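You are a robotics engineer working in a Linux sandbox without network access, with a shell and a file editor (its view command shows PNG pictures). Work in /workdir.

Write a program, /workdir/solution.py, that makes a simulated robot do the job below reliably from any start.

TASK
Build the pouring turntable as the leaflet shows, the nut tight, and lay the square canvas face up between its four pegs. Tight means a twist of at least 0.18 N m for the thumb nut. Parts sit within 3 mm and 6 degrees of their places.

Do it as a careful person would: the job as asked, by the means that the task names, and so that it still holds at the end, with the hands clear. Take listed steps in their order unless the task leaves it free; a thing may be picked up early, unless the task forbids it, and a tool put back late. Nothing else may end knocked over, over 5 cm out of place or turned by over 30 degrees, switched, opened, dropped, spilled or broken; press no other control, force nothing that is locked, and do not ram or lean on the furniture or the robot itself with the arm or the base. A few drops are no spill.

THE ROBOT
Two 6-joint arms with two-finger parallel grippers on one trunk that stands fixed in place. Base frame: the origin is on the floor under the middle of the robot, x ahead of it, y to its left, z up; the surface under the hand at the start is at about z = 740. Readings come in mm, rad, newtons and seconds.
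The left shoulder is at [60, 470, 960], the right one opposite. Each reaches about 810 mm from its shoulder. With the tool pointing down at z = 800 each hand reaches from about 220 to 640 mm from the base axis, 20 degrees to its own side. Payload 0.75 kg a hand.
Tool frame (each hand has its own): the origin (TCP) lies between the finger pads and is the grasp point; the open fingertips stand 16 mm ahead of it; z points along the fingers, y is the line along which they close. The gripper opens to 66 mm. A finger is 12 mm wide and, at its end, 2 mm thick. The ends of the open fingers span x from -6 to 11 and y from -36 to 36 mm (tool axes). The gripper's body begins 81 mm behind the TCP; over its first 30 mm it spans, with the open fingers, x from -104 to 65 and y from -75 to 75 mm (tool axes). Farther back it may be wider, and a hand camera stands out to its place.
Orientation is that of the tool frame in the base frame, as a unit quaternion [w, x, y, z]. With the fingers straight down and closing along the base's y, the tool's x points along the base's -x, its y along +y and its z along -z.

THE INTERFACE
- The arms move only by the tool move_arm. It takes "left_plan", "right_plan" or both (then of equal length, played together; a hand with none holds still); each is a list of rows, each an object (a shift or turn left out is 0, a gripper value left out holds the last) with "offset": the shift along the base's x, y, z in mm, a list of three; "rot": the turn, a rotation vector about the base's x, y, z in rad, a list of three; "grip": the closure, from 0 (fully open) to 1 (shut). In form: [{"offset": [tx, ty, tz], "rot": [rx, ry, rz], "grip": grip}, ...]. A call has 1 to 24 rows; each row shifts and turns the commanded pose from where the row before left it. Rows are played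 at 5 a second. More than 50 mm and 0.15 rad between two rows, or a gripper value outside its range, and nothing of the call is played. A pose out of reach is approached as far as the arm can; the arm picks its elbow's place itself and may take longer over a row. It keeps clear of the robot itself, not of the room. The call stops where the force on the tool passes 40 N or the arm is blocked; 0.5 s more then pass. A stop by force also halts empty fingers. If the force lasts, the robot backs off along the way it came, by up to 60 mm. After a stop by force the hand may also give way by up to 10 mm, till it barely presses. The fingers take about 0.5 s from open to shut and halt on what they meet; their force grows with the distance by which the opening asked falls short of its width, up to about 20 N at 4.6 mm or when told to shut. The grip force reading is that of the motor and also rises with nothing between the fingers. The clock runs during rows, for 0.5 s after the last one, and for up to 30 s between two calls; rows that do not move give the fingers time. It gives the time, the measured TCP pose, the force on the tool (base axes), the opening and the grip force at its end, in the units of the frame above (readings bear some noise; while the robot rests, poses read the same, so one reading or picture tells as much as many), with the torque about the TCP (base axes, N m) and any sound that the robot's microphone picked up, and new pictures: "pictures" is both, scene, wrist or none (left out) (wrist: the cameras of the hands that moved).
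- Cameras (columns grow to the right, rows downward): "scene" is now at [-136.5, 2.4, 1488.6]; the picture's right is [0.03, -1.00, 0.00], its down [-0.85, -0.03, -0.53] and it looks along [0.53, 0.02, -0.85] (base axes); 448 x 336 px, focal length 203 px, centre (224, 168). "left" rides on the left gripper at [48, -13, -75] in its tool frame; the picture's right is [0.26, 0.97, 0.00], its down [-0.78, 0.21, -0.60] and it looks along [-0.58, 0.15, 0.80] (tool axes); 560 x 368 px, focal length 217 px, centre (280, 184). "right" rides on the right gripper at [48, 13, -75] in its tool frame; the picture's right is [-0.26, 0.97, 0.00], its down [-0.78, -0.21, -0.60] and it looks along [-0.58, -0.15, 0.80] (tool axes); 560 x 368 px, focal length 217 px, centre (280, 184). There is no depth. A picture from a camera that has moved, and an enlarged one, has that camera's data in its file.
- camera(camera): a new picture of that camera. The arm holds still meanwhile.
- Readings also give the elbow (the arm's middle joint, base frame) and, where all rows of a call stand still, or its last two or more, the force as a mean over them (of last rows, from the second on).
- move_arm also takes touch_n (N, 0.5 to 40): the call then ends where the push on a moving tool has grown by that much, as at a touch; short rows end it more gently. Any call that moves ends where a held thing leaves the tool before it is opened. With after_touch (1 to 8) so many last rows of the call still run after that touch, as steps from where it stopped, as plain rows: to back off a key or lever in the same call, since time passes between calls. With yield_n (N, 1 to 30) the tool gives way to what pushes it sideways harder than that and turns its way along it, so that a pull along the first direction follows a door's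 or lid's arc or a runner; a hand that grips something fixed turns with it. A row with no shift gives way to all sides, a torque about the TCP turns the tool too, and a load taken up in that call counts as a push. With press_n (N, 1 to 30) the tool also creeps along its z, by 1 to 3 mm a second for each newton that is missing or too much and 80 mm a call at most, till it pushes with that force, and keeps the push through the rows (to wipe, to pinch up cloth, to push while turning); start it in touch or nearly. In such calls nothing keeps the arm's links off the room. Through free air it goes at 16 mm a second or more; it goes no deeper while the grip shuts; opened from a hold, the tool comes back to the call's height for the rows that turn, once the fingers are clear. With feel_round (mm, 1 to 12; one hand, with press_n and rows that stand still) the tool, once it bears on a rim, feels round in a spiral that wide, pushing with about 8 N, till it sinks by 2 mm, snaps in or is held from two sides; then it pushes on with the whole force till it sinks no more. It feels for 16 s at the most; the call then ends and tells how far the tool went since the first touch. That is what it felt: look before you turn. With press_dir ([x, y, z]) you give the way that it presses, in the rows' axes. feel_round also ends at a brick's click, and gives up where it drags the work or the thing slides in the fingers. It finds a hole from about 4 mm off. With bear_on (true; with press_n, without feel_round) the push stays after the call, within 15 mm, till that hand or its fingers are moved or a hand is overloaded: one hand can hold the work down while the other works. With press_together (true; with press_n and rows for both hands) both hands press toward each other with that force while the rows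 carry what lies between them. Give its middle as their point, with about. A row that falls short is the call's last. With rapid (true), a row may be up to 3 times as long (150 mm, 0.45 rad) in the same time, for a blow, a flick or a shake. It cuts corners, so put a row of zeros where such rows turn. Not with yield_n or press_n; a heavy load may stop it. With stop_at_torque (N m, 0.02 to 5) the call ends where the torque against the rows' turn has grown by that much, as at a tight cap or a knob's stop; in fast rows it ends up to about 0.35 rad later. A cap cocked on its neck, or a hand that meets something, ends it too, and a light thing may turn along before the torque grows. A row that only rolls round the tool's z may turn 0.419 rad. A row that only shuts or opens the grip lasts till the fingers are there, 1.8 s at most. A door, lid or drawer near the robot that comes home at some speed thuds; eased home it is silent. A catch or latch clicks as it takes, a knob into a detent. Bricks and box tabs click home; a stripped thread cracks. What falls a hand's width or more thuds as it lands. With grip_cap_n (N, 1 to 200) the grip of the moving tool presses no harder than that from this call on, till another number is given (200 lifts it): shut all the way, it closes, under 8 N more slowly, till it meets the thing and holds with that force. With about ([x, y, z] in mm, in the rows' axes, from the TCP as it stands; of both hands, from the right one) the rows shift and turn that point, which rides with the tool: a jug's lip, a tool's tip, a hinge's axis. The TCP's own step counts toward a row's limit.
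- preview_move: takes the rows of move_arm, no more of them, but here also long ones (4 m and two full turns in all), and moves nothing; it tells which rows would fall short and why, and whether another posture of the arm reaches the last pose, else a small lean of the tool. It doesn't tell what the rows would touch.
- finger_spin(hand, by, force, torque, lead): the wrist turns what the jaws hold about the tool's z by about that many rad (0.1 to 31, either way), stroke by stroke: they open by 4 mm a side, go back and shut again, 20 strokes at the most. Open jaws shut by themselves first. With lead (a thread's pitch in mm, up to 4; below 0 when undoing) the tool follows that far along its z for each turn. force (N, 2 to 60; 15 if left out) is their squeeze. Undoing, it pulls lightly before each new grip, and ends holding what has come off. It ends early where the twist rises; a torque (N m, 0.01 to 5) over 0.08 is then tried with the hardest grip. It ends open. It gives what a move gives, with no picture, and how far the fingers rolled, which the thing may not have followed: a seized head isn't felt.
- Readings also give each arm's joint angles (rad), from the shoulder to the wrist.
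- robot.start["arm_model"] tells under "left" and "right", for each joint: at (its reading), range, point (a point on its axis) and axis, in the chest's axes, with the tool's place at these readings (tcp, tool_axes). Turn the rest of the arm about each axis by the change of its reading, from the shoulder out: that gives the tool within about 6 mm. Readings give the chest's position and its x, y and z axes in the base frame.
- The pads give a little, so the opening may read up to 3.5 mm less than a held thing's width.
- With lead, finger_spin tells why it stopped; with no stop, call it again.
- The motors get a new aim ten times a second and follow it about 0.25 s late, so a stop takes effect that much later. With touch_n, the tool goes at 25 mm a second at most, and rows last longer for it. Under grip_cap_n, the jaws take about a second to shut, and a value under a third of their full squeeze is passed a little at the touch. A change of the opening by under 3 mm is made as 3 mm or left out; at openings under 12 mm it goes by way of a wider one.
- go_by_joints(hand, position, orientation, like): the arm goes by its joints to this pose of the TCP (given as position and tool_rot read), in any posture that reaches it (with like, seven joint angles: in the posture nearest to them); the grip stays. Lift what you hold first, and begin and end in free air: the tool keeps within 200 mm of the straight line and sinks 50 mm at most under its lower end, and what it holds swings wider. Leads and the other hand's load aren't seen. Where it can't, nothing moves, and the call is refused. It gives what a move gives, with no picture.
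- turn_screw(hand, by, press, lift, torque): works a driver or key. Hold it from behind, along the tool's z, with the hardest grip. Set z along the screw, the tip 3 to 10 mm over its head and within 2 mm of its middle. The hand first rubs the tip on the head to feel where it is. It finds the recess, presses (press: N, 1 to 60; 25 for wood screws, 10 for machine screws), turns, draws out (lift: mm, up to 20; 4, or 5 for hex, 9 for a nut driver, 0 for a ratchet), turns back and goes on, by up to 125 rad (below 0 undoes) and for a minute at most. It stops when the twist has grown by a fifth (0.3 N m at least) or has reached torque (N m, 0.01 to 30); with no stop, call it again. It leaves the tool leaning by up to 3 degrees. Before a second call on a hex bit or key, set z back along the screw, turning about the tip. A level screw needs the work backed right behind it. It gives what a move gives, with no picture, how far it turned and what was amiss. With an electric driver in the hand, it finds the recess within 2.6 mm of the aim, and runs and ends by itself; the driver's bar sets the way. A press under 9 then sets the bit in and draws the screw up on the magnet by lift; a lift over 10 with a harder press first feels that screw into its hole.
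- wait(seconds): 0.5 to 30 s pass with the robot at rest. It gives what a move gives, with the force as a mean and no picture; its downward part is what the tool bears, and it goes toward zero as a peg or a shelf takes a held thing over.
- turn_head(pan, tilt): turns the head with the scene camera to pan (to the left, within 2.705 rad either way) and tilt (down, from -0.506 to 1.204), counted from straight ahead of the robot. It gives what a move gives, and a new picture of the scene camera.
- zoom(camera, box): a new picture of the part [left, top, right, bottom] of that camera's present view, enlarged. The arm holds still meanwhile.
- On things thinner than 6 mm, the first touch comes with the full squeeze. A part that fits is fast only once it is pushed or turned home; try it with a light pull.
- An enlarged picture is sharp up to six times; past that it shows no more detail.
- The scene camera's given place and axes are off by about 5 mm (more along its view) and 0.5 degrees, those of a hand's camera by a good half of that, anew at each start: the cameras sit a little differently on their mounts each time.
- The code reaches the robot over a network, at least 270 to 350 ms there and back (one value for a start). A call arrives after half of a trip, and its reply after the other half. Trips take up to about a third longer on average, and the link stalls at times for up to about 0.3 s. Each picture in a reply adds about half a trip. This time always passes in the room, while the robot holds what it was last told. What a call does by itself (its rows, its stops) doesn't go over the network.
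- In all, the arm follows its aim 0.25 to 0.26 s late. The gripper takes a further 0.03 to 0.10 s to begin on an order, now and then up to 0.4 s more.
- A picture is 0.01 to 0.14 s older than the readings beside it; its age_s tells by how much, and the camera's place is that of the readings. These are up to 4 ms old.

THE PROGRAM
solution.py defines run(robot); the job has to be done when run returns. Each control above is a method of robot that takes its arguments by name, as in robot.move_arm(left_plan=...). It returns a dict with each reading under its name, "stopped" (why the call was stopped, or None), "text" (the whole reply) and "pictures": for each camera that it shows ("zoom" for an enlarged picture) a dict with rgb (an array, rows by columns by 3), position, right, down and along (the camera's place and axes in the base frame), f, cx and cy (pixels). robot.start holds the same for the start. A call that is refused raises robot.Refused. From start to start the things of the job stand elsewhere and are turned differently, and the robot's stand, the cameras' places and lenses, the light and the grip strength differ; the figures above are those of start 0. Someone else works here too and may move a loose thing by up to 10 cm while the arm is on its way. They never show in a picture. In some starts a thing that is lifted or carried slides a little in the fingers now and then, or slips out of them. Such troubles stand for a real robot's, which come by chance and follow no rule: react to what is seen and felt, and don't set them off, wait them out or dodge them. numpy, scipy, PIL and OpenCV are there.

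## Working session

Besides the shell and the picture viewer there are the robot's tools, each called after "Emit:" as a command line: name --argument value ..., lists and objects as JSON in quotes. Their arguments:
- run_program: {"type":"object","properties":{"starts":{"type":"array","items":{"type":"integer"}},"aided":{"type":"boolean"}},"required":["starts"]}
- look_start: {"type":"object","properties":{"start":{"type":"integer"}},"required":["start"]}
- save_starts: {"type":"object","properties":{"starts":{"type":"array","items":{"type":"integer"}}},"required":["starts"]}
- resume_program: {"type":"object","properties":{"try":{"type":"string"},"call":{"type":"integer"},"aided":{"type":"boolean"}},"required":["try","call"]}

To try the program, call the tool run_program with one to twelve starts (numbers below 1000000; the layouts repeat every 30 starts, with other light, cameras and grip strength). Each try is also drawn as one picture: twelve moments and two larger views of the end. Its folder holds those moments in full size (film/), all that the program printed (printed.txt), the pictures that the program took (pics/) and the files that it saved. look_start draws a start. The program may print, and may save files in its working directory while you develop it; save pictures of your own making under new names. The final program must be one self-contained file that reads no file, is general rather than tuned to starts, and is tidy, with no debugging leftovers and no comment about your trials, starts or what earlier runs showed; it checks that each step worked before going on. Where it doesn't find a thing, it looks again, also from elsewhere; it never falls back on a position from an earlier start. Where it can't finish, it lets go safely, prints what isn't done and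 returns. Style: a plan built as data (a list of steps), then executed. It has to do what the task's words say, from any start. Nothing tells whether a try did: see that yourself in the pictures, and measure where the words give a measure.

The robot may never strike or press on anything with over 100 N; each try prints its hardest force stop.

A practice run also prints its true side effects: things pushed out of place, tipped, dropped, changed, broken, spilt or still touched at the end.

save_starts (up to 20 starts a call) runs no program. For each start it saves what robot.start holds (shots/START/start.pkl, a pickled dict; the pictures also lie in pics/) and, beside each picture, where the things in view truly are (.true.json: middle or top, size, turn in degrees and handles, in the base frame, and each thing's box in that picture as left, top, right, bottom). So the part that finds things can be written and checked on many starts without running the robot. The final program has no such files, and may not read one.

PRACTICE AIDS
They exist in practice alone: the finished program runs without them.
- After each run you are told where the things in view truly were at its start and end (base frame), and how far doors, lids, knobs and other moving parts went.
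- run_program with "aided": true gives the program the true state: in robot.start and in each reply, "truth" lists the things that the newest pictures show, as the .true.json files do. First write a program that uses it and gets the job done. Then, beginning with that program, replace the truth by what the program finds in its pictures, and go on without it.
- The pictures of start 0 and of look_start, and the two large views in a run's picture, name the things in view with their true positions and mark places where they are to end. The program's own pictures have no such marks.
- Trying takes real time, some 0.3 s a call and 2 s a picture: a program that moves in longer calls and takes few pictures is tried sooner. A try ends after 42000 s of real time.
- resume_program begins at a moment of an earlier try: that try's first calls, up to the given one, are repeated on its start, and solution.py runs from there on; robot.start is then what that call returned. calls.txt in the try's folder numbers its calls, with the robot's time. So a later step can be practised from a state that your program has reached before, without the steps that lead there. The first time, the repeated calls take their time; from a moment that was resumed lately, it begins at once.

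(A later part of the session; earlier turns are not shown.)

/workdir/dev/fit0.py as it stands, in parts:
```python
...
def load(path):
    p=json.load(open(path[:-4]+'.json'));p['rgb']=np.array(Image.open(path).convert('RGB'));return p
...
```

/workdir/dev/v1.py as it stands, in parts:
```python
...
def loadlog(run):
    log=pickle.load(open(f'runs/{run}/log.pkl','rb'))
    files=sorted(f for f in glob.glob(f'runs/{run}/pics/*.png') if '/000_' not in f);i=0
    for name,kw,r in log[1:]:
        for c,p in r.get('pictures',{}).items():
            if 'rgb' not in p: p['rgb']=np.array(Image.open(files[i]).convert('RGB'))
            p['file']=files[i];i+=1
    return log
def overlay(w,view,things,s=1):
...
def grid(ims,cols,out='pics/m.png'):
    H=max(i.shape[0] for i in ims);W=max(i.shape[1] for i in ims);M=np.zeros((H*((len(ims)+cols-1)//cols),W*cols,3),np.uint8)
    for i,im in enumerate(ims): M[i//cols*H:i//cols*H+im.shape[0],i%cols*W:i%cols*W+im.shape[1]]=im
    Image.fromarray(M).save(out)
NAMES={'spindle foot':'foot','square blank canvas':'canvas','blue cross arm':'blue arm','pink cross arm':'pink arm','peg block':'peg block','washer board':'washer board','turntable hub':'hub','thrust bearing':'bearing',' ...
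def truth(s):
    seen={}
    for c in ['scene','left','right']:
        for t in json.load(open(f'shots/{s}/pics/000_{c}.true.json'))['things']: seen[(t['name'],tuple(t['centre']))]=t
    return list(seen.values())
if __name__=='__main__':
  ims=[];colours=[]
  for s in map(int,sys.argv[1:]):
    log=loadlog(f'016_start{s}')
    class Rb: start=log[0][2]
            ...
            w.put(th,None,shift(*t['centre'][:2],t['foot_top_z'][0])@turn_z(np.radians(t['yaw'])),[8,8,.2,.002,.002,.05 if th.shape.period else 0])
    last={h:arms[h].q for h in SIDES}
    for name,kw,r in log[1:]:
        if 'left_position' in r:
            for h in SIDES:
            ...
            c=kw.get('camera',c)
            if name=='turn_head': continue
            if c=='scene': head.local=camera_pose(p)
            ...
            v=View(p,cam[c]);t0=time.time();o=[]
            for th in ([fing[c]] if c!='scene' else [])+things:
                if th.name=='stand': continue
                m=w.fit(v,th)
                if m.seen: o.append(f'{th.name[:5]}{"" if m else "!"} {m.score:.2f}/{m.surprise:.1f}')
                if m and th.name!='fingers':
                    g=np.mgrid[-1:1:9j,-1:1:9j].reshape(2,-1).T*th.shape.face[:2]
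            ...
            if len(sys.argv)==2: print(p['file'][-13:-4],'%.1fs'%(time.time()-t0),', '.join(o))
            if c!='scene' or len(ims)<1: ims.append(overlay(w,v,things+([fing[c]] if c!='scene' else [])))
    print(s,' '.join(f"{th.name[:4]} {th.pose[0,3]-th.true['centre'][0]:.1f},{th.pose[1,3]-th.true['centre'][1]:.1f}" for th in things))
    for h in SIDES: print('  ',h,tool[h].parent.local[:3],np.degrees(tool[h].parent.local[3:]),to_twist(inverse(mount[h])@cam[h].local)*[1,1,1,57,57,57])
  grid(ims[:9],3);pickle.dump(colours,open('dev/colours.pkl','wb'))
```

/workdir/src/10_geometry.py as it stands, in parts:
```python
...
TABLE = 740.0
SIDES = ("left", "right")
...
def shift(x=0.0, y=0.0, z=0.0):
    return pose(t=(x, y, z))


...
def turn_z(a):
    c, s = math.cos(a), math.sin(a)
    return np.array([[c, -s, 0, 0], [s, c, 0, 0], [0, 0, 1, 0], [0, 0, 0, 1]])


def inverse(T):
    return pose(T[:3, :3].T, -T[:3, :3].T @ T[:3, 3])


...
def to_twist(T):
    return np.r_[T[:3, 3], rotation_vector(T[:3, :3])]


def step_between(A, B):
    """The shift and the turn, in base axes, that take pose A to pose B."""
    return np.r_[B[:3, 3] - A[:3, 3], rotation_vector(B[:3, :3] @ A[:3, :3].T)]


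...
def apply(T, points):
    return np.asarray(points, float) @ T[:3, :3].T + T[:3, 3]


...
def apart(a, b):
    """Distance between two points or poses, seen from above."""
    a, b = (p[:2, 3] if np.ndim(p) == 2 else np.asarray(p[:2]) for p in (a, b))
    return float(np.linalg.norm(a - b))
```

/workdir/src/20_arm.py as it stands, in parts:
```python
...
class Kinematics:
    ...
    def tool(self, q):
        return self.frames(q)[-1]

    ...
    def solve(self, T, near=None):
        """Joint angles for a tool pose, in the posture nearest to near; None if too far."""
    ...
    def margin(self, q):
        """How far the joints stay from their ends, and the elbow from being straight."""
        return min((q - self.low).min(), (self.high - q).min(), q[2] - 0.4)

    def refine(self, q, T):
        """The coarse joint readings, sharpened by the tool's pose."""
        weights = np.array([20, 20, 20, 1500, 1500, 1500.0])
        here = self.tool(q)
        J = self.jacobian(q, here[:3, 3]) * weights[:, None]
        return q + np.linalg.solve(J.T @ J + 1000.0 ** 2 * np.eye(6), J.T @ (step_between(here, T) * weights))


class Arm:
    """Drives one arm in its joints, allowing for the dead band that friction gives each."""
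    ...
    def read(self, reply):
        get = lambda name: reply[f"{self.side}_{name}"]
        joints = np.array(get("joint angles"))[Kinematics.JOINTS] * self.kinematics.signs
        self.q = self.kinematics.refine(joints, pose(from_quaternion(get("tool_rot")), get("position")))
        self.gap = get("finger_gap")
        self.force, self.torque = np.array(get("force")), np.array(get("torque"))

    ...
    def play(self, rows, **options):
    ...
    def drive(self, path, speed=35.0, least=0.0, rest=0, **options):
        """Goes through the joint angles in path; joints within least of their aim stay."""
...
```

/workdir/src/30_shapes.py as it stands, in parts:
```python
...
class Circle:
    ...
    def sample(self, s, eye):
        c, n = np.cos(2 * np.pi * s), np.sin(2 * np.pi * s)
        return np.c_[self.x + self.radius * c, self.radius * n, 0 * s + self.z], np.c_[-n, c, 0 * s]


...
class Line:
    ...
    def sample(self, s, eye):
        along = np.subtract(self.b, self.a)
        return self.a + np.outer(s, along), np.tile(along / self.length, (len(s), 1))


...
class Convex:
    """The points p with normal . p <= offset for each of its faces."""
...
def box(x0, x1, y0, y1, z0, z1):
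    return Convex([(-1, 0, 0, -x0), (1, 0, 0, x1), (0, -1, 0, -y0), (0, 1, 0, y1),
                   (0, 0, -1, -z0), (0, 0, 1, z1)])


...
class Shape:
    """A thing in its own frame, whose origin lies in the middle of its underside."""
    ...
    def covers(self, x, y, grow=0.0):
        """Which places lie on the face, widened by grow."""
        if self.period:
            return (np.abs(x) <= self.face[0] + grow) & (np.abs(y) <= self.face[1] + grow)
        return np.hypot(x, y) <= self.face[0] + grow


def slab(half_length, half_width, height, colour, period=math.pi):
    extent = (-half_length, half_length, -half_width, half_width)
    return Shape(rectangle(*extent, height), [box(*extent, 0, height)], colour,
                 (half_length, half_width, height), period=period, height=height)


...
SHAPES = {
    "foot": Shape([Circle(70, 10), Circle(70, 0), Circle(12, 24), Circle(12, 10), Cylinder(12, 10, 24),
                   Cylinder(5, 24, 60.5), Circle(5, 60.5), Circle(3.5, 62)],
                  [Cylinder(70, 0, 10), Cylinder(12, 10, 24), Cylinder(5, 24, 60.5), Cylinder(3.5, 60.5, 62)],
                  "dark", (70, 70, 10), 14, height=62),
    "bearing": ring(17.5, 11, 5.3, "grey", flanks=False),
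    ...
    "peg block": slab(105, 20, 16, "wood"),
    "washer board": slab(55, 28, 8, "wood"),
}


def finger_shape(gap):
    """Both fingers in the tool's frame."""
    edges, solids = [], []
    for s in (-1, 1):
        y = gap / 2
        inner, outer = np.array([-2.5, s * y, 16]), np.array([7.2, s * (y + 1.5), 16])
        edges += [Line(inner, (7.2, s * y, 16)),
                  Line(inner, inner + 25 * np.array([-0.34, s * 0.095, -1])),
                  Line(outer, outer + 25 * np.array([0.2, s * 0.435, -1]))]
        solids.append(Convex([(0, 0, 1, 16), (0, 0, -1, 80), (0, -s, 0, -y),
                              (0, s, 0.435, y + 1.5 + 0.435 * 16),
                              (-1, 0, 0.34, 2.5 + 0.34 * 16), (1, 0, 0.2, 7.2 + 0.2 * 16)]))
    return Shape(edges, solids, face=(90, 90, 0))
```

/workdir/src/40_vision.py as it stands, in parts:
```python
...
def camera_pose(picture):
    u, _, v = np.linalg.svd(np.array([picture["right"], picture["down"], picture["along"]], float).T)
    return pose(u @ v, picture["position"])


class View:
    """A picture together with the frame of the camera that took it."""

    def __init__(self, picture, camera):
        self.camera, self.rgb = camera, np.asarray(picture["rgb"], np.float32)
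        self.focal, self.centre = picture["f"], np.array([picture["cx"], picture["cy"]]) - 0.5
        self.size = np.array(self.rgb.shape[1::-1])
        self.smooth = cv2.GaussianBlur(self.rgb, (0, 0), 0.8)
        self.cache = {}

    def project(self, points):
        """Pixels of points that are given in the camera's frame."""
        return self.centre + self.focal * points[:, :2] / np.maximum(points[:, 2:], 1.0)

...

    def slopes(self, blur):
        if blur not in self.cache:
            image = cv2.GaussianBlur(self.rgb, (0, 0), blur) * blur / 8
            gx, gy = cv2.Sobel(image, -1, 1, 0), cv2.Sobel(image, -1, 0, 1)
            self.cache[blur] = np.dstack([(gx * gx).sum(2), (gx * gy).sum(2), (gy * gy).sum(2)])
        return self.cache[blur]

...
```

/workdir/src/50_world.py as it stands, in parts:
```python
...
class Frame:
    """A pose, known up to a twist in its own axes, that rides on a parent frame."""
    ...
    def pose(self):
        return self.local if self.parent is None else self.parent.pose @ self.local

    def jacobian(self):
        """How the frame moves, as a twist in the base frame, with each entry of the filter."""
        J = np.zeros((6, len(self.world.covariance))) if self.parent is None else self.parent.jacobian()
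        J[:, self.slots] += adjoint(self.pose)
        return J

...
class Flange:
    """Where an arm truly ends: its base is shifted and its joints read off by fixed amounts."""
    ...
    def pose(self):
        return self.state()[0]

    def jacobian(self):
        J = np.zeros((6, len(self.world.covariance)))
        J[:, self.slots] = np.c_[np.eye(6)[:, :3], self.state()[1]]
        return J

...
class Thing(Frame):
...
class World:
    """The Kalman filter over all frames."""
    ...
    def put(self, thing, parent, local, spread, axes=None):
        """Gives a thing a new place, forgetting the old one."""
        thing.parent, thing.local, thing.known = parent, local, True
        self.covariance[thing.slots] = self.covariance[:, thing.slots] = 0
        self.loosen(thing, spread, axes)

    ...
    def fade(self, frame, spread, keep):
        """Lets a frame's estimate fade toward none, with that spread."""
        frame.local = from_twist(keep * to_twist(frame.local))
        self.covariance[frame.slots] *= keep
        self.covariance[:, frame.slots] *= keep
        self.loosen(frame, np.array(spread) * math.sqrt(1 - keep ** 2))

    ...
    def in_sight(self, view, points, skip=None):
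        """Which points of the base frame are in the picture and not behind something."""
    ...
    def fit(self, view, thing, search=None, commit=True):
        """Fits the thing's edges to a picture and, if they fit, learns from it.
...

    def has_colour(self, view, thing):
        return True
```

View /workdir/pics/m.png

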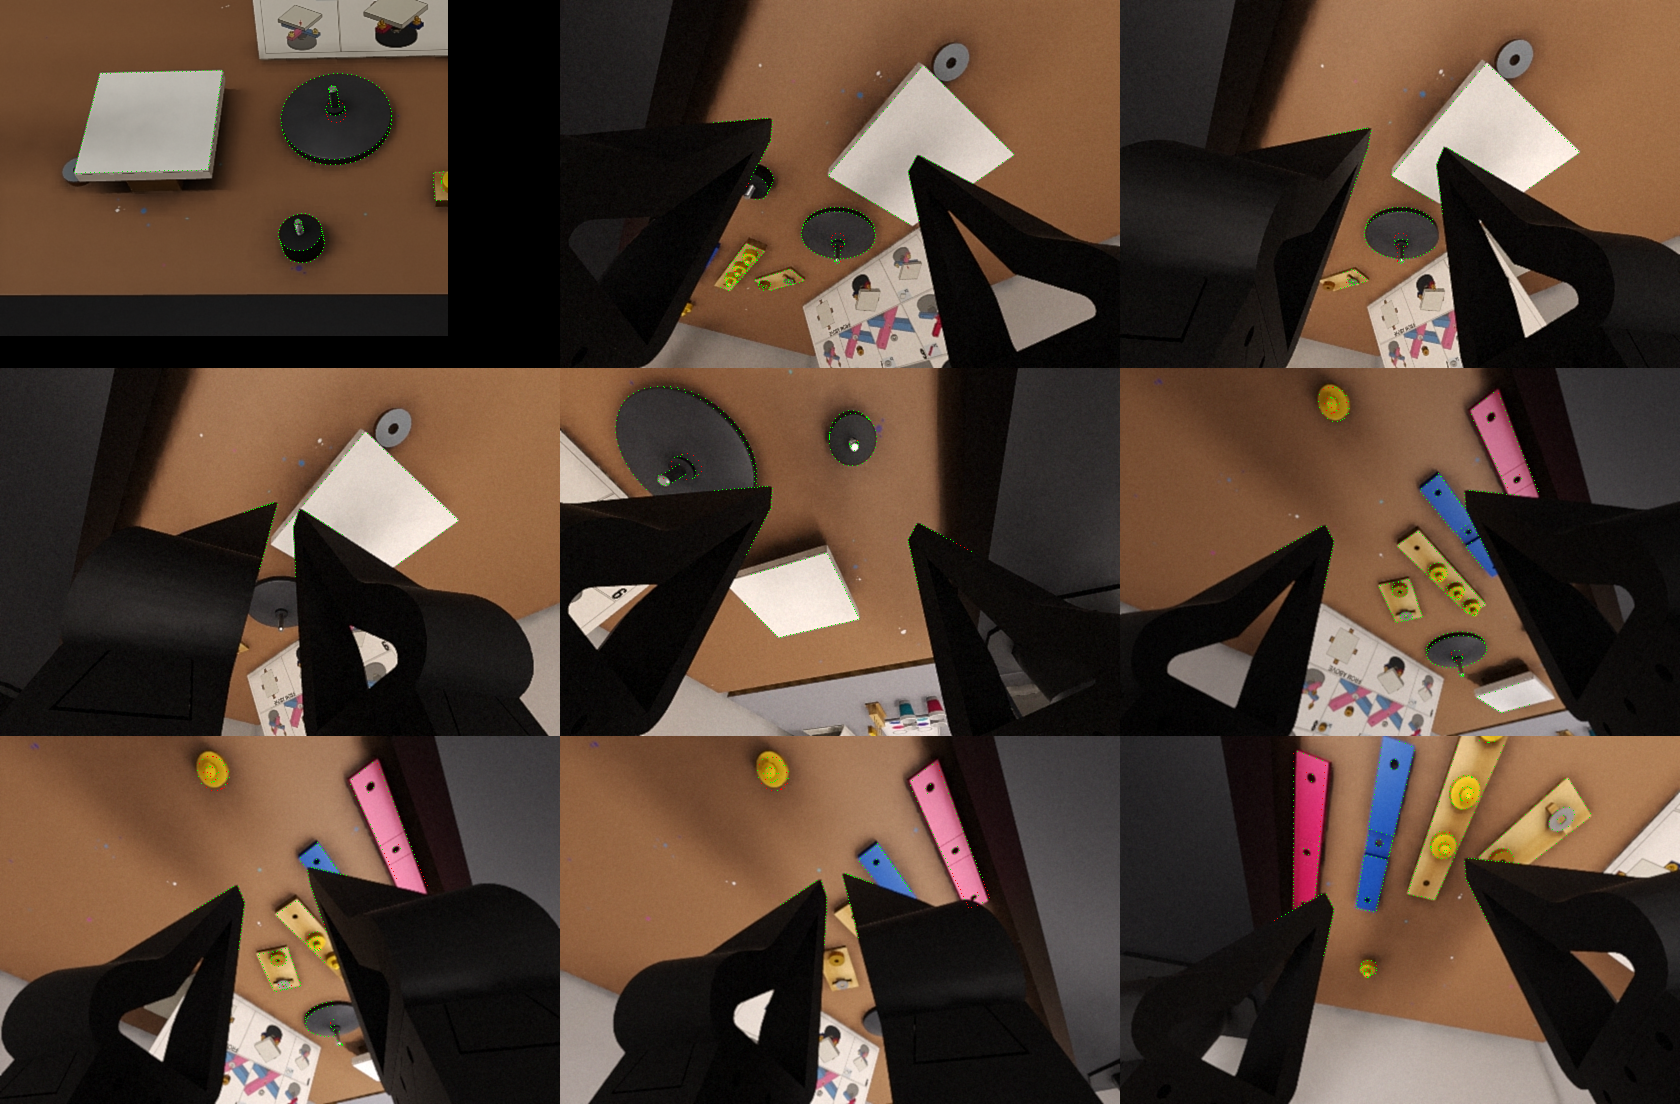

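```bash
cd /workdir && python3 dev/v1.py 4 5 7 10 13 18 && python3 - <<'E'
import pickle,numpy as np
np.set_printoptions(linewidth=200,suppress=True,precision=2)
C=pickle.load(open('dev/colours.pkl','rb'))
import collections
T=collections.defaultdict(list)
for s,c,n,px,t in C: T[(s,c)].append(tuple(t.round()))
for k,v in T.items(): print(k,[tuple(map(int,x)) for x in dict.fromkeys(v)][:4])
for n in dict.fromkeys(c[2] for c in C):
    P=np.array([np.median(px,0)/t*[140,95,65] for s,c,nn,px,t in C if nn==n]);P=np.maximum(P,1)
    F=np.c_[np.log(P.mean(1)/100),np.log(P[:,0]/P[:,1]),np.log(P[:,1]/P[:,2])]
    print('%-13s'%n,len(P),'L',np.percentile(F[:,0],[0,5,50,95,100]),'r/g',np.percentile(F[:,1],[0,5,50,95,100]),'g/b',np.percentile(F[:,2],[0,5,50,95,100]))
print(np.log(140/95),np.log(95/65))
E
```

```text
4 foot 0.2,-0.2 canv -0.5,-0.5 blue 1.1,-1.5 peg  0.2,-1.6 wash 0.5,-0.4 hub 0.3,-0.2 bear 0.2,-0.3 peg 0.7,-1.3 peg 0.5,-1.0 peg 0.2,-1.0 peg 0.6,-1.5 wash 0.6,-0.8 nut 1.4,-0.3
   left [ 3.13  2.06 -0.47] [ 0.85 -0.39  0.29 -2.29  1.    0.24] [-0.73 -1.48  1.97  0.    0.01  0.01]
   right [-5.92  0.07 -0.02] [ 0.58  0.07 -0.13 -2.36 -1.85  1.24] [-1.79  0.34  2.12  0.22  0.02 -0.09]
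5 foot 2.2,-0.9 canv 2.1,0.7 blue 1.7,-1.1 peg  1.9,-1.0 wash 2.2,-1.0 hub 1.7,0.2 bear 2.1,1.0 peg 1.8,-0.5 peg 2.2,-1.2 peg 1.6,-0.8 peg 2.0,-1.5 wash 2.5,-1.2 nut 2.8,-1.2
   left [-1.99  1.97 -0.61] [ 0.13 -0.33 -0.   -1.36 -1.08 -2.5 ] [ 0.15 -0.79 -3.74 -0.02  0.06 -0.26]
   right [-3.21 -0.6  -0.26] [ 0.58  0.34 -0.42 -2.23 -1.03  1.7 ] [ 2.35  1.65 -0.57  0.41 -0.15 -0.  ]
7 foot -1.3,0.6 canv -3.1,1.4 blue -1.4,-0.1 pink -0.3,-0.5 peg  -0.8,0.2 wash -2.0,1.3 hub -2.1,-0.0 bear -2.4,-0.3 peg -1.3,-0.3 peg -1.1,-0.3 peg -1.0,-0.4 peg -0.8,-0.3
   left [4.28 0.95 0.32] [ 0.42  0.2  -0.19 -0.74  2.51  0.95] [ 3.17  3.76 -1.43  0.01  0.02  0.01]
   right [ 2.36 -2.51 -0.52] [-0.12 -0.17  0.05  0.34  0.94 -1.52] [-2.56 -0.64  2.8  -0.07  0.05  0.43]
10 foot -0.4,-0.7 canv -0.2,-0.6 blue -0.4,-1.1 pink -1.1,-1.0 peg  -0.9,-1.0 wash -1.6,-1.1 hub -0.3,-0.9 bear -0.3,0.4 peg -0.9,-1.7 peg -0.6,-1.5 peg -0.6,-1.6 wash -0.7,-1.0 nut -1.0,-1.1 stan 0.0,0.0
   left [2.03 4.75 0.38] [-0.    0.69 -0.05 -1.24  0.25  0.99] [ 3.45  4.19  4.35  0.17  0.03 -0.62]
   right [-0.32 -0.03  2.08] [ 0.35  0.38 -0.08 -2.15  0.5  -0.9 ] [ 2.1  -0.51  3.88  0.1  -0.15  0.21]
13 foot -0.4,0.2 canv -2.2,0.3 blue -0.6,-0.5 pink -2.8,-0.6 peg  -0.1,-0.4 wash -0.3,1.0 hub -1.5,0.3 peg -0.3,0.0 peg 0.4,0.3 peg -0.1,0.2 peg 0.9,0.0 wash -0.5,0.4 nut 0.5,0.5 stan 0.0,0.0
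   left [-2.32 -0.03 -1.53] [ 0.36 -0.05 -0.3  -0.82  0.28 -0.66] [-1.18  0.23  1.98 -0.21  0.1  -0.06]
   right [-2.42 -0.3   3.71] [-0.61  0.53 -0.69  0.24  0.3   0.92] [ 2.65  0.32  0.6   0.32 -0.27 -0.19]
18 foot -0.0,0.2 canv -1.4,1.2 blue -0.2,-0.9 pink -1.7,-0.9 peg  -0.1,-1.3 wash -0.7,-0.2 hub -1.6,-0.0 bear -0.7,0.6 peg -0.6,-0.9 peg -0.6,-0.8 peg -0.5,-0.6 peg 0.0,-1.4 wash 0.2,-0.6 nut 0.4,-0.5 stan 0.0,0.0
   left [4.4  0.67 0.11] [ 0.74 -0.21  0.32 -0.79  2.3   0.6 ] [ 0.16  2.46  3.66  0.04 -0.07 -0.15]
   right [-1.89  0.31  0.11] [ 0.05  0.02 -0.13 -1.39  0.4   1.71] [-1.68  1.47 -0.15 -0.02 -0.07 -0.29]
(4, 'scene') [(105, 68, 44), (104, 67, 44), (98, 63, 41), (97, 63, 41)]
(4, 'left') [(126, 87, 59), (126, 86, 59), (126, 86, 58), (150, 107, 73)]
(4, 'right') [(163, 116, 81), (162, 116, 82), (163, 116, 82), (163, 117, 83)]
(5, 'scene') [(106, 71, 45), (106, 70, 45), (108, 72, 46), (98, 65, 41)]
(5, 'left') [(124, 82, 52), (123, 82, 51), (123, 81, 51), (160, 111, 70)]
(5, 'right') [(150, 108, 71), (150, 109, 71), (149, 107, 71), (150, 107, 71)]
(7, 'scene') [(153, 115, 85), (153, 115, 84), (159, 121, 89), (162, 122, 90)]
(7, 'left') [(169, 133, 98), (169, 134, 98), (170, 134, 98), (185, 150, 112)]
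(7, 'right') [(183, 152, 117), (184, 152, 118), (185, 152, 118), (185, 153, 118)]
(10, 'scene') [(146, 101, 64), (147, 102, 64), (146, 102, 64), (146, 101, 63)]
(10, 'left') [(155, 106, 67), (148, 102, 65), (167, 122, 84), (167, 123, 84)]
(10, 'right') [(177, 127, 85), (178, 127, 85), (176, 127, 85), (168, 120, 79)]
(13, 'scene') [(106, 70, 45), (104, 70, 44), (100, 66, 42), (99, 66, 42)]
(13, 'left') [(124, 81, 51), (124, 81, 52), (149, 100, 65), (154, 106, 69)]
(13, 'right') [(132, 92, 64), (131, 92, 64), (131, 91, 64), (132, 92, 63)]
(18, 'scene') [(101, 70, 47), (101, 70, 46), (97, 67, 44), (97, 67, 45)]
(18, 'left') [(110, 100, 77), (124, 116, 89), (150, 144, 115), (126, 120, 94)]
(18, 'right') [(143, 102, 70), (143, 103, 70), (142, 102, 70), (142, 103, 70)]
foot          55 L [-0.73 -0.66 -0.58 -0.4  -0.32] r/g [-0.02 -0.01  0.05  0.15  0.15] g/b [-0.1  -0.08 -0.05  0.03  0.03]
canvas        48 L [0.4  0.52 0.76 0.99 1.03] r/g [-0.01 -0.    0.06  0.2   0.27] g/b [-0.05 -0.03  0.01  0.12  0.16]
hub           40 L [-1.64 -1.4  -1.19 -0.77 -0.64] r/g [-0.05 -0.03  0.05  0.12  0.18] g/b [-0.07 -0.07 -0.02  0.08  0.1 ]
blue arm      49 L [-0.39 -0.27 -0.08  0.2   0.3 ] r/g [-1.22 -1.22 -0.97 -0.3  -0.2 ] g/b [-1.04 -1.04 -0.78 -0.44 -0.36]
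peg block     51 L [-0.06  0.09  0.29  0.41  0.44] r/g [0.23 0.23 0.3  0.36 0.37] g/b [0.43 0.49 0.6  0.73 0.73]
washer board  48 L [0.02 0.1  0.26 0.41 0.42] r/g [0.23 0.24 0.3  0.34 0.34] g/b [0.42 0.47 0.56 0.66 0.7 ]
peg           166 L [-0.13  0.    0.26  0.43  0.47] r/g [0.2  0.22 0.27 0.34 0.39] g/b [1.29 1.47 2.15 2.49 2.59]
washer        31 L [0.02 0.07 0.21 0.35 0.42] r/g [0.02 0.02 0.06 0.16 0.17] g/b [-0.    0.    0.03  0.12  0.13]
nut           37 L [-0.36 -0.32 -0.24 -0.04 -0.02] r/g [0.35 0.38 0.42 0.45 0.46] g/b [0.76 0.84 1.58 1.65 1.66]
bearing       30 L [-0.29 -0.02  0.25  0.8   1.08] r/g [-0.1  -0.09  0.07  0.18  0.2 ] g/b [-0.11 -0.11  0.01  0.11  0.14]
pink arm      24 L [-0.24 -0.18  0.1   0.49  0.51] r/g [0.56 0.59 1.69 1.89 1.91] g/b [-1.09 -1.09 -0.85 -0.21 -0.19]
0.38776553100876343 0.3794896217049037
```

```bash
cd /workdir && cat >> dev/v1.py <<'E'
E
python3 - <<'E'
import re
s=open('dev/v1.py').read()
s=s.replace("    last={h:","    edge=Thing(w,'edge',Shape([Line((0,-380,0),(0,380,0))],[box(0,1,0,1,-900,-899)],face=(40,40,0)));w.put(edge,None,shift(160,0,870),[8,0,12,0,0,0.003]);deck.known=False\n    leaf=Thing(w,'leaflet',Shape([Line((0,-210,0),(0,210,0))]+[Line((0,y,0),(134,y,265)) for y in (-210,210)]+[Line((134,-210,265),(134,210,265))],[box(0,1,0,1,-900,-899)],face=(40,40,0)));lt=[t for t in tr if t['name']=='leaflet']\n    if lt: L0=shift(*lt[0]['centre'][:2],740)@turn_z(np.radians(lt[0]['yaw']+90))@shift(-96);w.put(leaf,None,L0,[5,5,3,0,.04,.02])\n    things=[t for t in things if t.name!='pink arm']\n    last={h:")
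s=s.replace("+things:\n","+things+[edge]+[leaf]*bool(lt):\n").replace("if m and th.name!='fingers'","if 0").replace("overlay(w,v,things+","overlay(w,v,things+[edge,leaf]+")
s=s.replace("    for h in SIDES: print(","    print('edge',edge.pose[:3,3],lt and to_twist(inverse(L0)@leaf.pose)*[1,1,1,57,57,57],lt and lt[0]['size'])\n    if 0: print(").replace("print(s,' '","0 and print(s,' '").replace(";pickle.dump(colours",";0 and pickle.dump(colours")
open('dev/v2.py','w').write(s)
E
python3 dev/v2.py 18 4 5 7 10 13
```

```text
edge [159.33   0.   869.27] [ 0.11  0.68  3.86 -0.    1.69  0.09] [420.0, 193.0, 265.0]
edge [160.51   0.   870.56] [ 0.27  0.8   4.58  0.01  2.26 -0.48] [420.0, 193.0, 265.0]
edge [161.12  -0.   871.38] [] []
edge [174.07   0.02 836.35] [] []
edge [173.31  -0.   886.14] [] []
edge [159.88   0.   870.09] [ 0.75  0.47  3.7   0.    2.38 -0.28] [420.0, 193.0, 265.0]
```

View /workdir/pics/m.png

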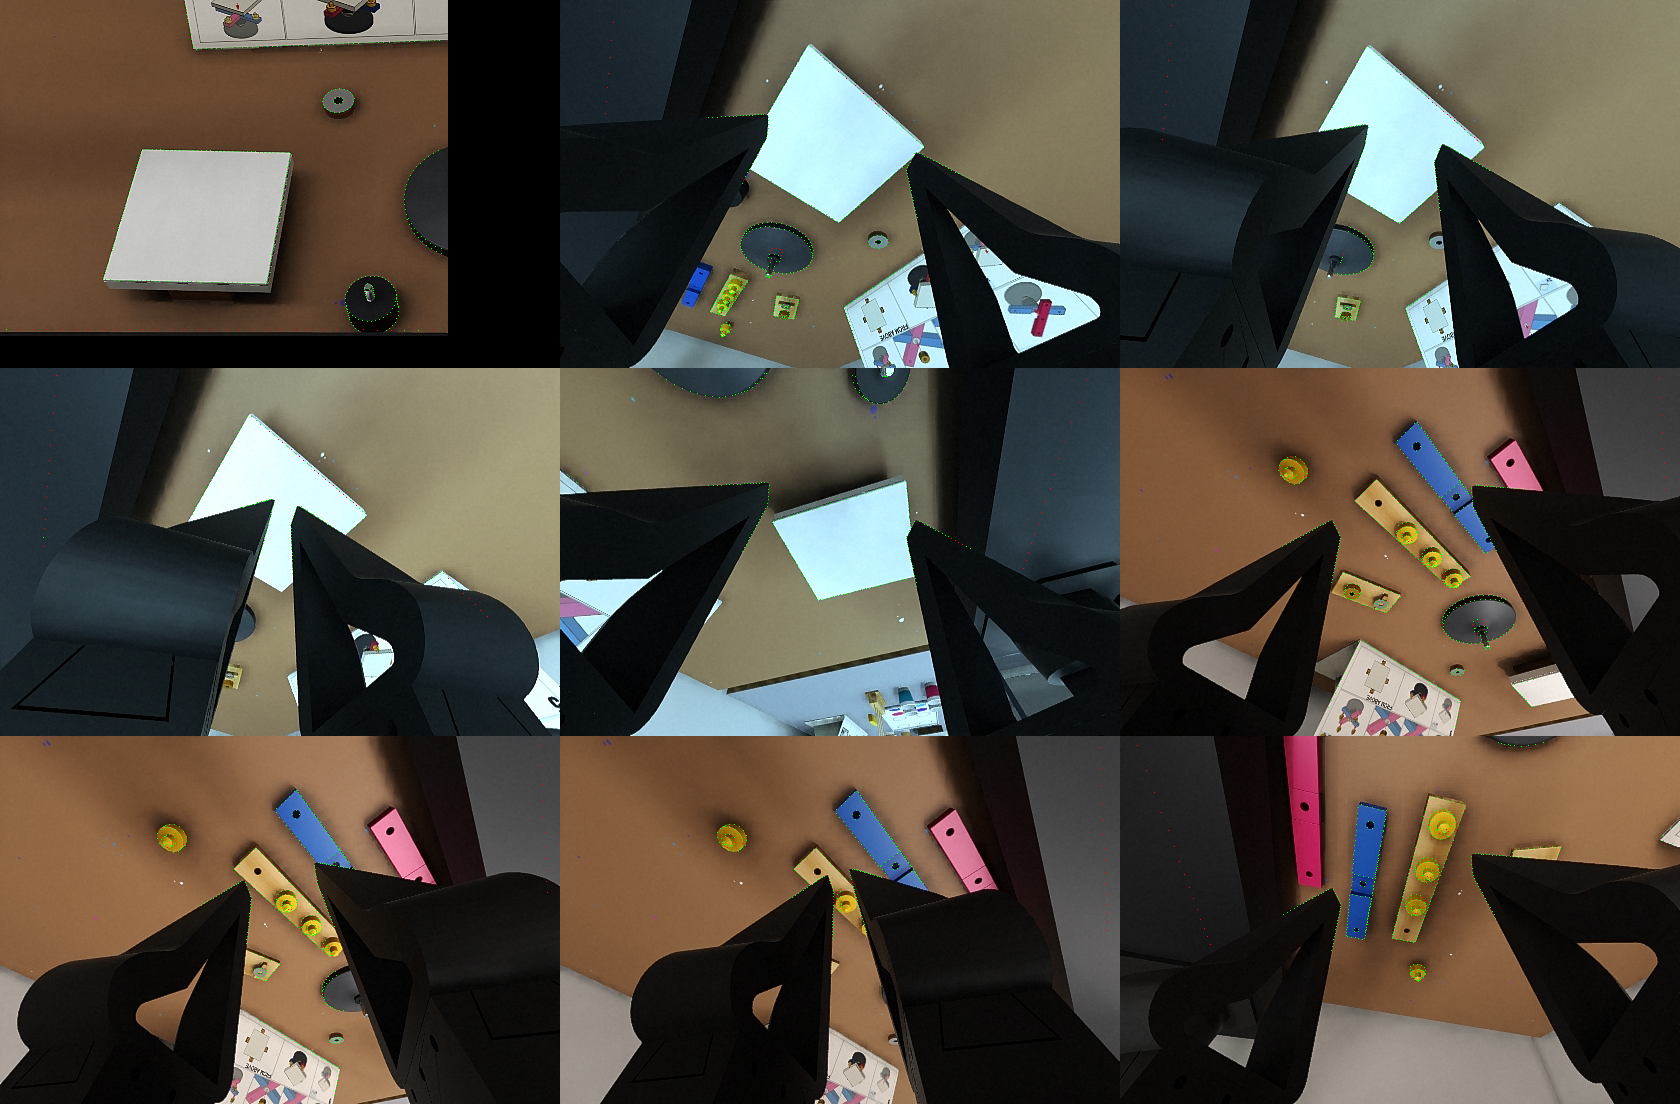

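```bash
cd /workdir && sed -i 's/shift(160,0,870),\[8,0,12/shift(176,0,832),[4,0,6/' dev/v2.py && python3 dev/v2.py 18 4 5 7 10 13 | cut -c1-40; python3 - <<'E'
import pickle,json
for s in range(0,20,3):
    st=pickle.load(open(f'shots/{s}/start.pkl','rb'));print(st['chest position'],st['pictures']['scene']['f'],st['pictures']['left']['f'],end=' | ')
E
```

```text
edge [175.66  -0.   834.95] [ 0.18  0.68
edge [177.19   0.   835.15] [ 0.1   0.84
edge [178.16   0.   835.61] [] []
edge [175.23  -0.   835.8 ] [] []
edge [182.21   0.   846.05] [] []
edge [177.11   0.   833.35] [ 0.49  0.45
[0.0, 0.0, 960.1] 202.7 217.4 | [0.1, -0.0, 960.1] 206.3 217.4 | [0.1, -0.0, 960.0] 198.1 217.4 | [0.0, -0.2, 960.2] 225.9 217.4 | [-0.0, -0.1, 959.9] 214.8 217.4 | [0.0, 0.1, 960.0] 200.6 217.4 | [-0.1, -0.1, 960.0] 213.8 217.4 | 
```

```bash
cd /workdir
python3 - <<'E'
s=open('src/30_shapes.py').read()
s=s.replace('''    "washer board": slab(55, 28, 8, "wood"),
}
''','''    "washer board": slab(55, 28, 8, "wood"),
    "rib": slab(4, 21, 8, "wood"),
    "leaflet": Shape([Line((0, -210, 4), (0, 210, 4))] + [Line((0, y, 4), (143, y, 264)) for y in (-210, 210)],
                     [Convex([(-260, 0, 143, 143 * 4), (1, 0, 0, 195), (0, -1, 0, 210), (0, 1, 0, 210),
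                              (0, 0, 1, 266)])], "grey", (30, 210, 4), period=2 * math.pi, height=266),
    "deck": Shape([], [box(-400, 178, -700, 700, 0, 96)], face=(2000, 2000, 0)),
}
''')
s=s.replace('''    return Shape(edges, solids, face=(90, 90, 0))
''','''    return Shape(edges, solids, face=(90, 90, 0))


def lattice(*ranges):
    """Points on the surface of a box that is given as (from, to, count) for each axis."""
    points = np.stack(np.meshgrid(*(np.linspace(*r) for r in ranges)), -1).reshape(-1, 3)
    return points[((points == points.min(0)) | (points == points.max(0))).any(1)]


def finger_points(gap):
    sections = []
    for back, s in itertools.product((0, 4, 9, 15, 22, 30, 39, 49, 60, 72, 85), (-1, 1)):
        wide = min(back, 64)
        sections.append(lattice((-2.7 - 0.34 * wide, 7.4 + 0.2 * wide, 4),
                                (s * gap / 2, s * (gap / 2 + 2 + 0.435 * wide), 2 if back < 20 else 3),
                                (16 - back, 16 - back, 1)))
    return np.vstack(sections)


def body_points(side):
    """The gripper's rail, its two cameras and the wrist, in the tool's frame."""
    y = -13 if side == "left" else 13
    return np.vstack([lattice((-33, 33, 5), (-75, 75, 11), (-115, -81, 3)),
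                      lattice((38, 63, 3), (y - 12, y + 12, 3), (-92, -66, 3)),
                      lattice((-104, -45, 5), (-26, 26, 4), (-165, -98, 4)),
                      lattice((-40, 40, 4), (-40, 40, 4), (-235, -115, 6))])


def shape_points(shape):
    """Points all over a thing's edges."""
    counts = [max(4, int(edge.length / 9)) for edge in shape.edges]
    points = np.vstack([edge.sample((np.arange(n) + 0.5) / n, (1e3, 0, 0))[0]
                        for edge, n in zip(shape.edges, counts)])
    top = points[points[:, 2] == shape.face[2]]
    return np.vstack([points, top * [1, 1, 0]]) if len(shape.solids) == 1 else points
''')
open('src/30_shapes.py','w').write(s)

s=open('src/40_vision.py').read()
s=s.replace('''class View:''','''def shows_colour(rgb, colour, strict):
    """Which of these colours, scaled so that the table is (140, 95, 65), belong to a class."""
    r, g, b = np.moveaxis(np.log(np.maximum(rgb, 2)), -1, 0)
    red, warm, light = r - g, g - b, np.log(np.maximum(rgb.mean(-1), 2) / 100)
    wide = 0.17 if strict else 0.23
    neutral, golden = (np.abs(red - 0.05) < wide) & (np.abs(warm) < wide), warm - red > 0.45
    bright = light - 2.5 * (red - 0.35)
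    return {"dark": lambda: (neutral | (light < -1)) & (light < (-0.25 if strict else 0.5)),
            "grey": lambda: neutral & (light > (-0.3 if strict else -1.0)),
            "white": lambda: neutral & (light > (0.3 if strict else 0.0)),
            "blue": lambda: red + warm < -0.4,
            "pink": lambda: red - warm > 0.5,
            "yellow": lambda: golden & (warm > 0.95) & (bright > 0) if strict else golden,
            "brass": lambda: golden & (bright < 0.1) if strict else warm - red > 0.2,
            "wood": lambda: (warm - red > (0.12 if strict else 0.06)) & (red > 0.1)}[colour]()


class View:''')
s=s.replace('''        self.cache = {}
''','''        self.cache, self.gains = {}, np.ones(3)
''')
s=s.replace('''    def slopes(self''','''    def colours(self, points):
        """The colours at points of the base frame, which must be in the picture."""
        x, y = np.rint(self.project(apply(inverse(self.camera.pose), points))).astype(int).T
        return self.smooth[y, x] * self.gains

    def slopes(self''')
open('src/40_vision.py','w').write(s)

s=open('src/50_world.py').read()
s=s[:s.index('    def has_colour')]+'''    def has_colour(self, view, thing):
        shape = thing.shape
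        if not shape.colour or thing.name == "leaflet":
            return True
        x, y = np.mgrid[-1:1:11j, -1:1:11j].reshape(2, -1) * np.array(shape.face[:2])[:, None]
        on_face = shape.covers(x, y, -1.5) & (np.hypot(x, y) > shape.inner + 1)
        points = apply(thing.pose, np.c_[x, y, 0 * x + shape.face[2]][on_face])
        points = points[self.in_sight(view, points)]
        return len(points) < 6 or shows_colour(view.colours(points), shape.colour, False).mean() > 0.4

    def balance(self, view):
        """Sets a picture's colour gains by the bare table; False if too little of it is seen."""
        camera = view.camera.pose
        pixels = np.mgrid[0.05:0.95:24j, 0.05:0.95:16j].reshape(2, -1).T * view.size
        rays = np.c_[(pixels - view.centre) / view.focal, np.ones(len(pixels))] @ camera[:3, :3].T
        rays = rays[rays[:, 2] < -0.1]
        points = camera[:3, 3] + rays * ((TABLE + 0.5 - camera[2, 3]) / rays[:, 2:])
        points = points[(np.abs(points[:, 0] - 410) < 210) & (np.abs(points[:, 1]) < 480)]
        points = points[self.in_sight(view, points)]
        if len(points) < 30:
            return False
        view.gains = np.ones(3)
        view.gains = np.array([140, 95, 65]) / np.maximum(np.median(view.colours(points), 0), 5)
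        return True

    def candidates(self, view, thing, level):
        """Places at which a thing that stands on that level might be, by its colour, best first."""
        shape = thing.shape
        cell = 1.5 if shape.radius < 30 else 3.0
        x, y = np.mgrid[150:780:cell, -540:540:cell]
        points = np.c_[x.ravel(), y.ravel(), np.full(x.size, level + shape.face[2] + 0.5)]
        camera = view.camera.pose
        valid = self.in_sight(view, points, skip=thing) & (view.focal > 0.42 * np.linalg.norm(points - camera[:3, 3], axis=1))
        if valid.sum() < 50:
            return []
        hit = np.zeros(x.size, np.float32)
        hit[valid] = shows_colour(view.colours(points[valid]), shape.colour, True)
        hit, valid = hit.reshape(x.shape), valid.reshape(x.shape).astype(np.float32)
        rim = min(20, 0.3 * shape.radius + 3)
        half = int((shape.radius + 2 * rim) / cell)
        u, v = np.mgrid[-half:half + 1, -half:half + 1] * cell
        best, yaws = np.full(x.shape, -1.0), np.zeros(x.shape)
        angles = np.arange(0, shape.period, 8 / shape.radius) if shape.period else [0.0]
        for yaw in np.arange(-0.5, 0.5, 0.03) if thing.name == "leaflet" else angles:
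            a, b = u * math.cos(yaw) + v * math.sin(yaw), v * math.cos(yaw) - u * math.sin(yaw)
            inside = shape.covers(a, b) & (np.hypot(a, b) >= shape.inner)
            around = shape.covers(a, b, rim + 2) & ~shape.covers(a, b, 2)
            if thing.name == "leaflet":
                inside, around = inside & (a > 0), (inside & (a < -3)) | (around & (a > 0) & (a < shape.face[0]))
            (sum_in, seen_in), (sum_out, seen_out) = (
                [cv2.filter2D(image, -1, (mask / mask.sum()).astype(np.float32), borderType=cv2.BORDER_CONSTANT)
                 for image in (hit, valid)] for mask in (inside, around))
            score = sum_in / (seen_in + 0.03) - 0.8 * sum_out / (seen_out + 0.03)
            score = np.where(seen_in > 0.45, score, -1)
            yaws[score > best] = yaw
            best = np.maximum(best, score)
        found = []
        while len(found) < 5 and best.max() > 0.3:
            at = np.unravel_index(best.argmax(), best.shape)
            found.append(shift(x[at], y[at], level) @ turn_z(yaws[at]))
            best[np.hypot(x - x[at], y - y[at]) < shape.radius] = -1
        return found


'''
open('src/50_world.py','w').write(s)
E
cat > src/60_hand.py <<'E'
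# ---------------------------------------------------------------- cameras and hands

class Camera(Frame):
    """A camera, a little off its given mount."""

    def __init__(self, world, robot, name, parent, local, spread):
        super().__init__(world, parent, local, spread)
        self.robot, self.name, self.gains = robot, name, np.ones(3)
        self.wide = View(robot.start["pictures"][name], self)

    def frame_points(self, points, border):
        """The part of the picture that holds these points."""
        pixels, size = self.wide.project(apply(inverse(self.pose), points)), self.wide.size
        low, high = np.clip(pixels.min(0) - border, 0, size), np.clip(pixels.max(0) + border, 0, size)
        extent = size * min(0.999, max(0.25, *((high - low) / size)))
        corner = np.clip((low + high - extent) / 2, 0, size - extent - 1e-3)
        return np.r_[corner, corner + extent]

    def shoot(self, part=None):
        if part is None:
            reply = self.robot.camera(camera=self.name)
        else:
            reply = self.robot.zoom(camera=self.name, box=part.tolist())
        picture = next(iter(reply["pictures"].values()))
        self.note(camera_pose(picture))
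        view = View(picture, self)
        if self.world.balance(view):
            self.gains = view.gains
        view.gains = self.gains
        return view

    def note(self, given):
        """Takes over the pose that the robot gives with a picture."""
        self.parent.local = given


class HandCamera(Camera):
    def __init__(self, world, robot, arm, tool):
        given = camera_pose(robot.start["pictures"][arm.side])
        self.arm, self.mount, self.last = arm, inverse(arm.kinematics.tool(arm.q)) @ given, arm.q
        super().__init__(world, robot, arm.side, tool, self.mount, [3, 3, 3, 0.007, 0.007, 0.007])

    def note(self, given):
        self.arm.q = self.arm.kinematics.refine(self.arm.q, given @ inverse(self.mount))
        self.world.fade(self.parent, Hand.PLAY, math.exp(-0.002 - np.linalg.norm(self.arm.q - self.last) / 4))
        self.last = self.arm.q


class Hand:
    """An arm with its gripper and camera, handled by the poses that it truly takes."""

    PLAY = [1, 1, 1, 0.003, 0.003, 0.003]    # what the arm's calibration leaves unexplained
    OPEN = 66.0

    def __init__(self, world, robot, side):
        self.world, self.side, self.sign = world, side, 1 if side == "left" else -1
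        self.arm = Arm(robot, side)
        self.kinematics = self.arm.kinematics
        self.flange = Flange(world, self.arm)
        self.tool = Frame(world, self.flange, np.eye(4), self.PLAY)
        self.camera = HandCamera(world, robot, self.arm, self.tool)
        self.fingers = Thing(world, "fingers", finger_shape(self.arm.gap), self.tool)
        self.body, self.held = body_points(side), None

    def true_pose(self, q):
        return pose(t=self.flange.local[:3]) @ self.kinematics.tool(q + self.flange.local[3:]) @ self.tool.local

    def joints_for(self, T, near=None):
        """The joint readings at which the tool truly has this pose; None if it cannot."""
        q = self.kinematics.solve(pose(t=-self.flange.local[:3]) @ T @ inverse(self.tool.local), near)
        if q is None:
            return None
        q = q - self.flange.local[3:]
        return q if self.kinematics.margin(q) > 0.02 else None

    def bearing_of(self, T):
        """The direction from the shoulder to a pose, seen from above."""
        x, y = T[:2, 3] - self.kinematics.shoulder[:2]
        return math.atan2(y, x)

    def reach_to(self, T):
        return apart(T, self.kinematics.shoulder)

    def points(self, gap, load=None):
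        """Points on the hand, and on its load, in the tool's frame."""
        parts = [finger_points(gap), self.body]
        if load is not None:
            parts.append(apply(load[1], shape_points(load[0])))
        return np.vstack(parts)

    def set_gap(self, gap):
        reply = self.arm.play([{"grip": float(np.clip(1 - gap / self.OPEN, 0, 1))}, {}])
        self.fingers.shape = finger_shape(self.arm.gap)
        return reply

    def nudge(self, move, turn=(0, 0, 0), speed=8.0, **options):
        """Shifts and turns the tool a little."""
        q = self.arm.q + self.flange.local[3:]
        J = self.kinematics.jacobian(q, self.kinematics.tool(q)[:3, 3])
        weights = np.array([1, 1, 1, 200, 200, 200])
        change = np.linalg.solve((J.T * weights ** 2) @ J + 9 * np.eye(6), (J.T * weights ** 2) @ np.r_[move, turn])
        return self.arm.drive([self.arm.q + change], speed, **options)

    def settle(self, goal, within=1.5, tries=5):
        """Corrects the tool's pose till it is near the goal; tells whether it is."""
        for attempt in range(tries + 1):
            error = step_between(self.tool.pose, goal)
            askew = np.linalg.norm(error[3:]) > 0.016
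            if np.linalg.norm(error[:3]) < within and not askew:
                return True
            if attempt < tries:
                self.nudge(error[:3] * 0.85, error[3:] * askew)
        return np.linalg.norm(error[:3]) < 2 * within


E
cat > dev/v3.py <<'E'
import sys;sys.argv,args=sys.argv[:1],sys.argv[1:]
src=open('dev/v1.py').read();exec(src[:src.index("if __name__")]);exec(open('src/60_hand.py').read())
ORDER=['leaflet','canvas','foot','blue arm','pink arm','peg block','washer board','hub','bearing','peg','peg','peg','peg','nut','washer']
LEVEL={'canvas':40,'peg':4,'nut':8,'washer':16}
for s in map(int,args):
    log=loadlog(f'016_start{s}');tr=truth(s)
    class Rb:
        start=log[0][2]
        def camera(**kw): return cur
    w=World();H={h:Hand(w,Rb,h) for h in SIDES}
    scene=Camera(w,Rb,'scene',Frame(w,None,np.eye(4),np.zeros(6)),np.eye(4),[4,4,7,.009,.009,.009])
    deck=Thing(w,'deck',SHAPES['deck']);w.put(deck,None,shift(z=TABLE),np.zeros(6))
    things=[Thing(w,n,SHAPES[n]) for n in ORDER];print('start',s)
    for name,kw,r in log[1:]:
        if 'left_position' in r:
            for h in H.values(): h.arm.read(r);h.fingers.shape=finger_shape(h.arm.gap)
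        if name=='turn_head' or not r.get('pictures'): continue
        c=kw.get('camera',list(r['pictures'])[0]);cur=r;t0=time.time()
        v=(scene if c=='scene' else H[c].camera).shoot();o=[]
        if c!='scene': w.fit(v,H[c].fingers)
        for th in things:
            if th.known:
                m=w.fit(v,th)
                if m.seen and (not m or m.surprise>3.5): o.append(f'{th.name}{"" if m else "!"} {m.score:.2f}/{m.surprise:.1f}')
        for th in things:
            if th.known: continue
            for T in w.candidates(v,th,TABLE+LEVEL.get(th.name,0)):
                if any(o_.known and o_.name not in('peg block','washer board','leaflet','canvas') and apart(o_.pose,T)<20 for o_ in things): continue
                yaw=.08 if th.shape.period else 0
                w.put(th,None,T,[25,25,2 if th.name=='peg' else .3,.003,.003,yaw])
                m=w.fit(v,th,search=[3,3,0,0,0,yaw/2])
                o.append(f'{"+" if m else "x"}{th.name} {T[0,3]:.0f},{T[1,3]:.0f} {m.score:.2f}')
                if m: break
                th.known=False
        if o: print('  ',c,'%.1fs'%(time.time()-t0),'; '.join(o))
    for th in things:
        d=min([apart(th.pose,np.array(t['centre'])) for t in tr if NAMES.get(t['name'])==th.name]+[999])
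        if not th.known or (d>5 and th.name!='leaflet'): print('   ??',th.name,th.known,th.pose[:3,3],round(d))
E
python3 dev/v3.py 4 5 7 10 13 18
```

```text
start 4Traceback (most recent call last):
  File "/workdir/dev/v3.py", line 32, in <module>
    o.append(f'{"+" if m else "x"}{th.name} {T[0,3]:.0f},{T[1,3]:.0f} {m.score:.2f}')
                       ^
TypeError: __bool__ should return bool, returned numpy.bool
```

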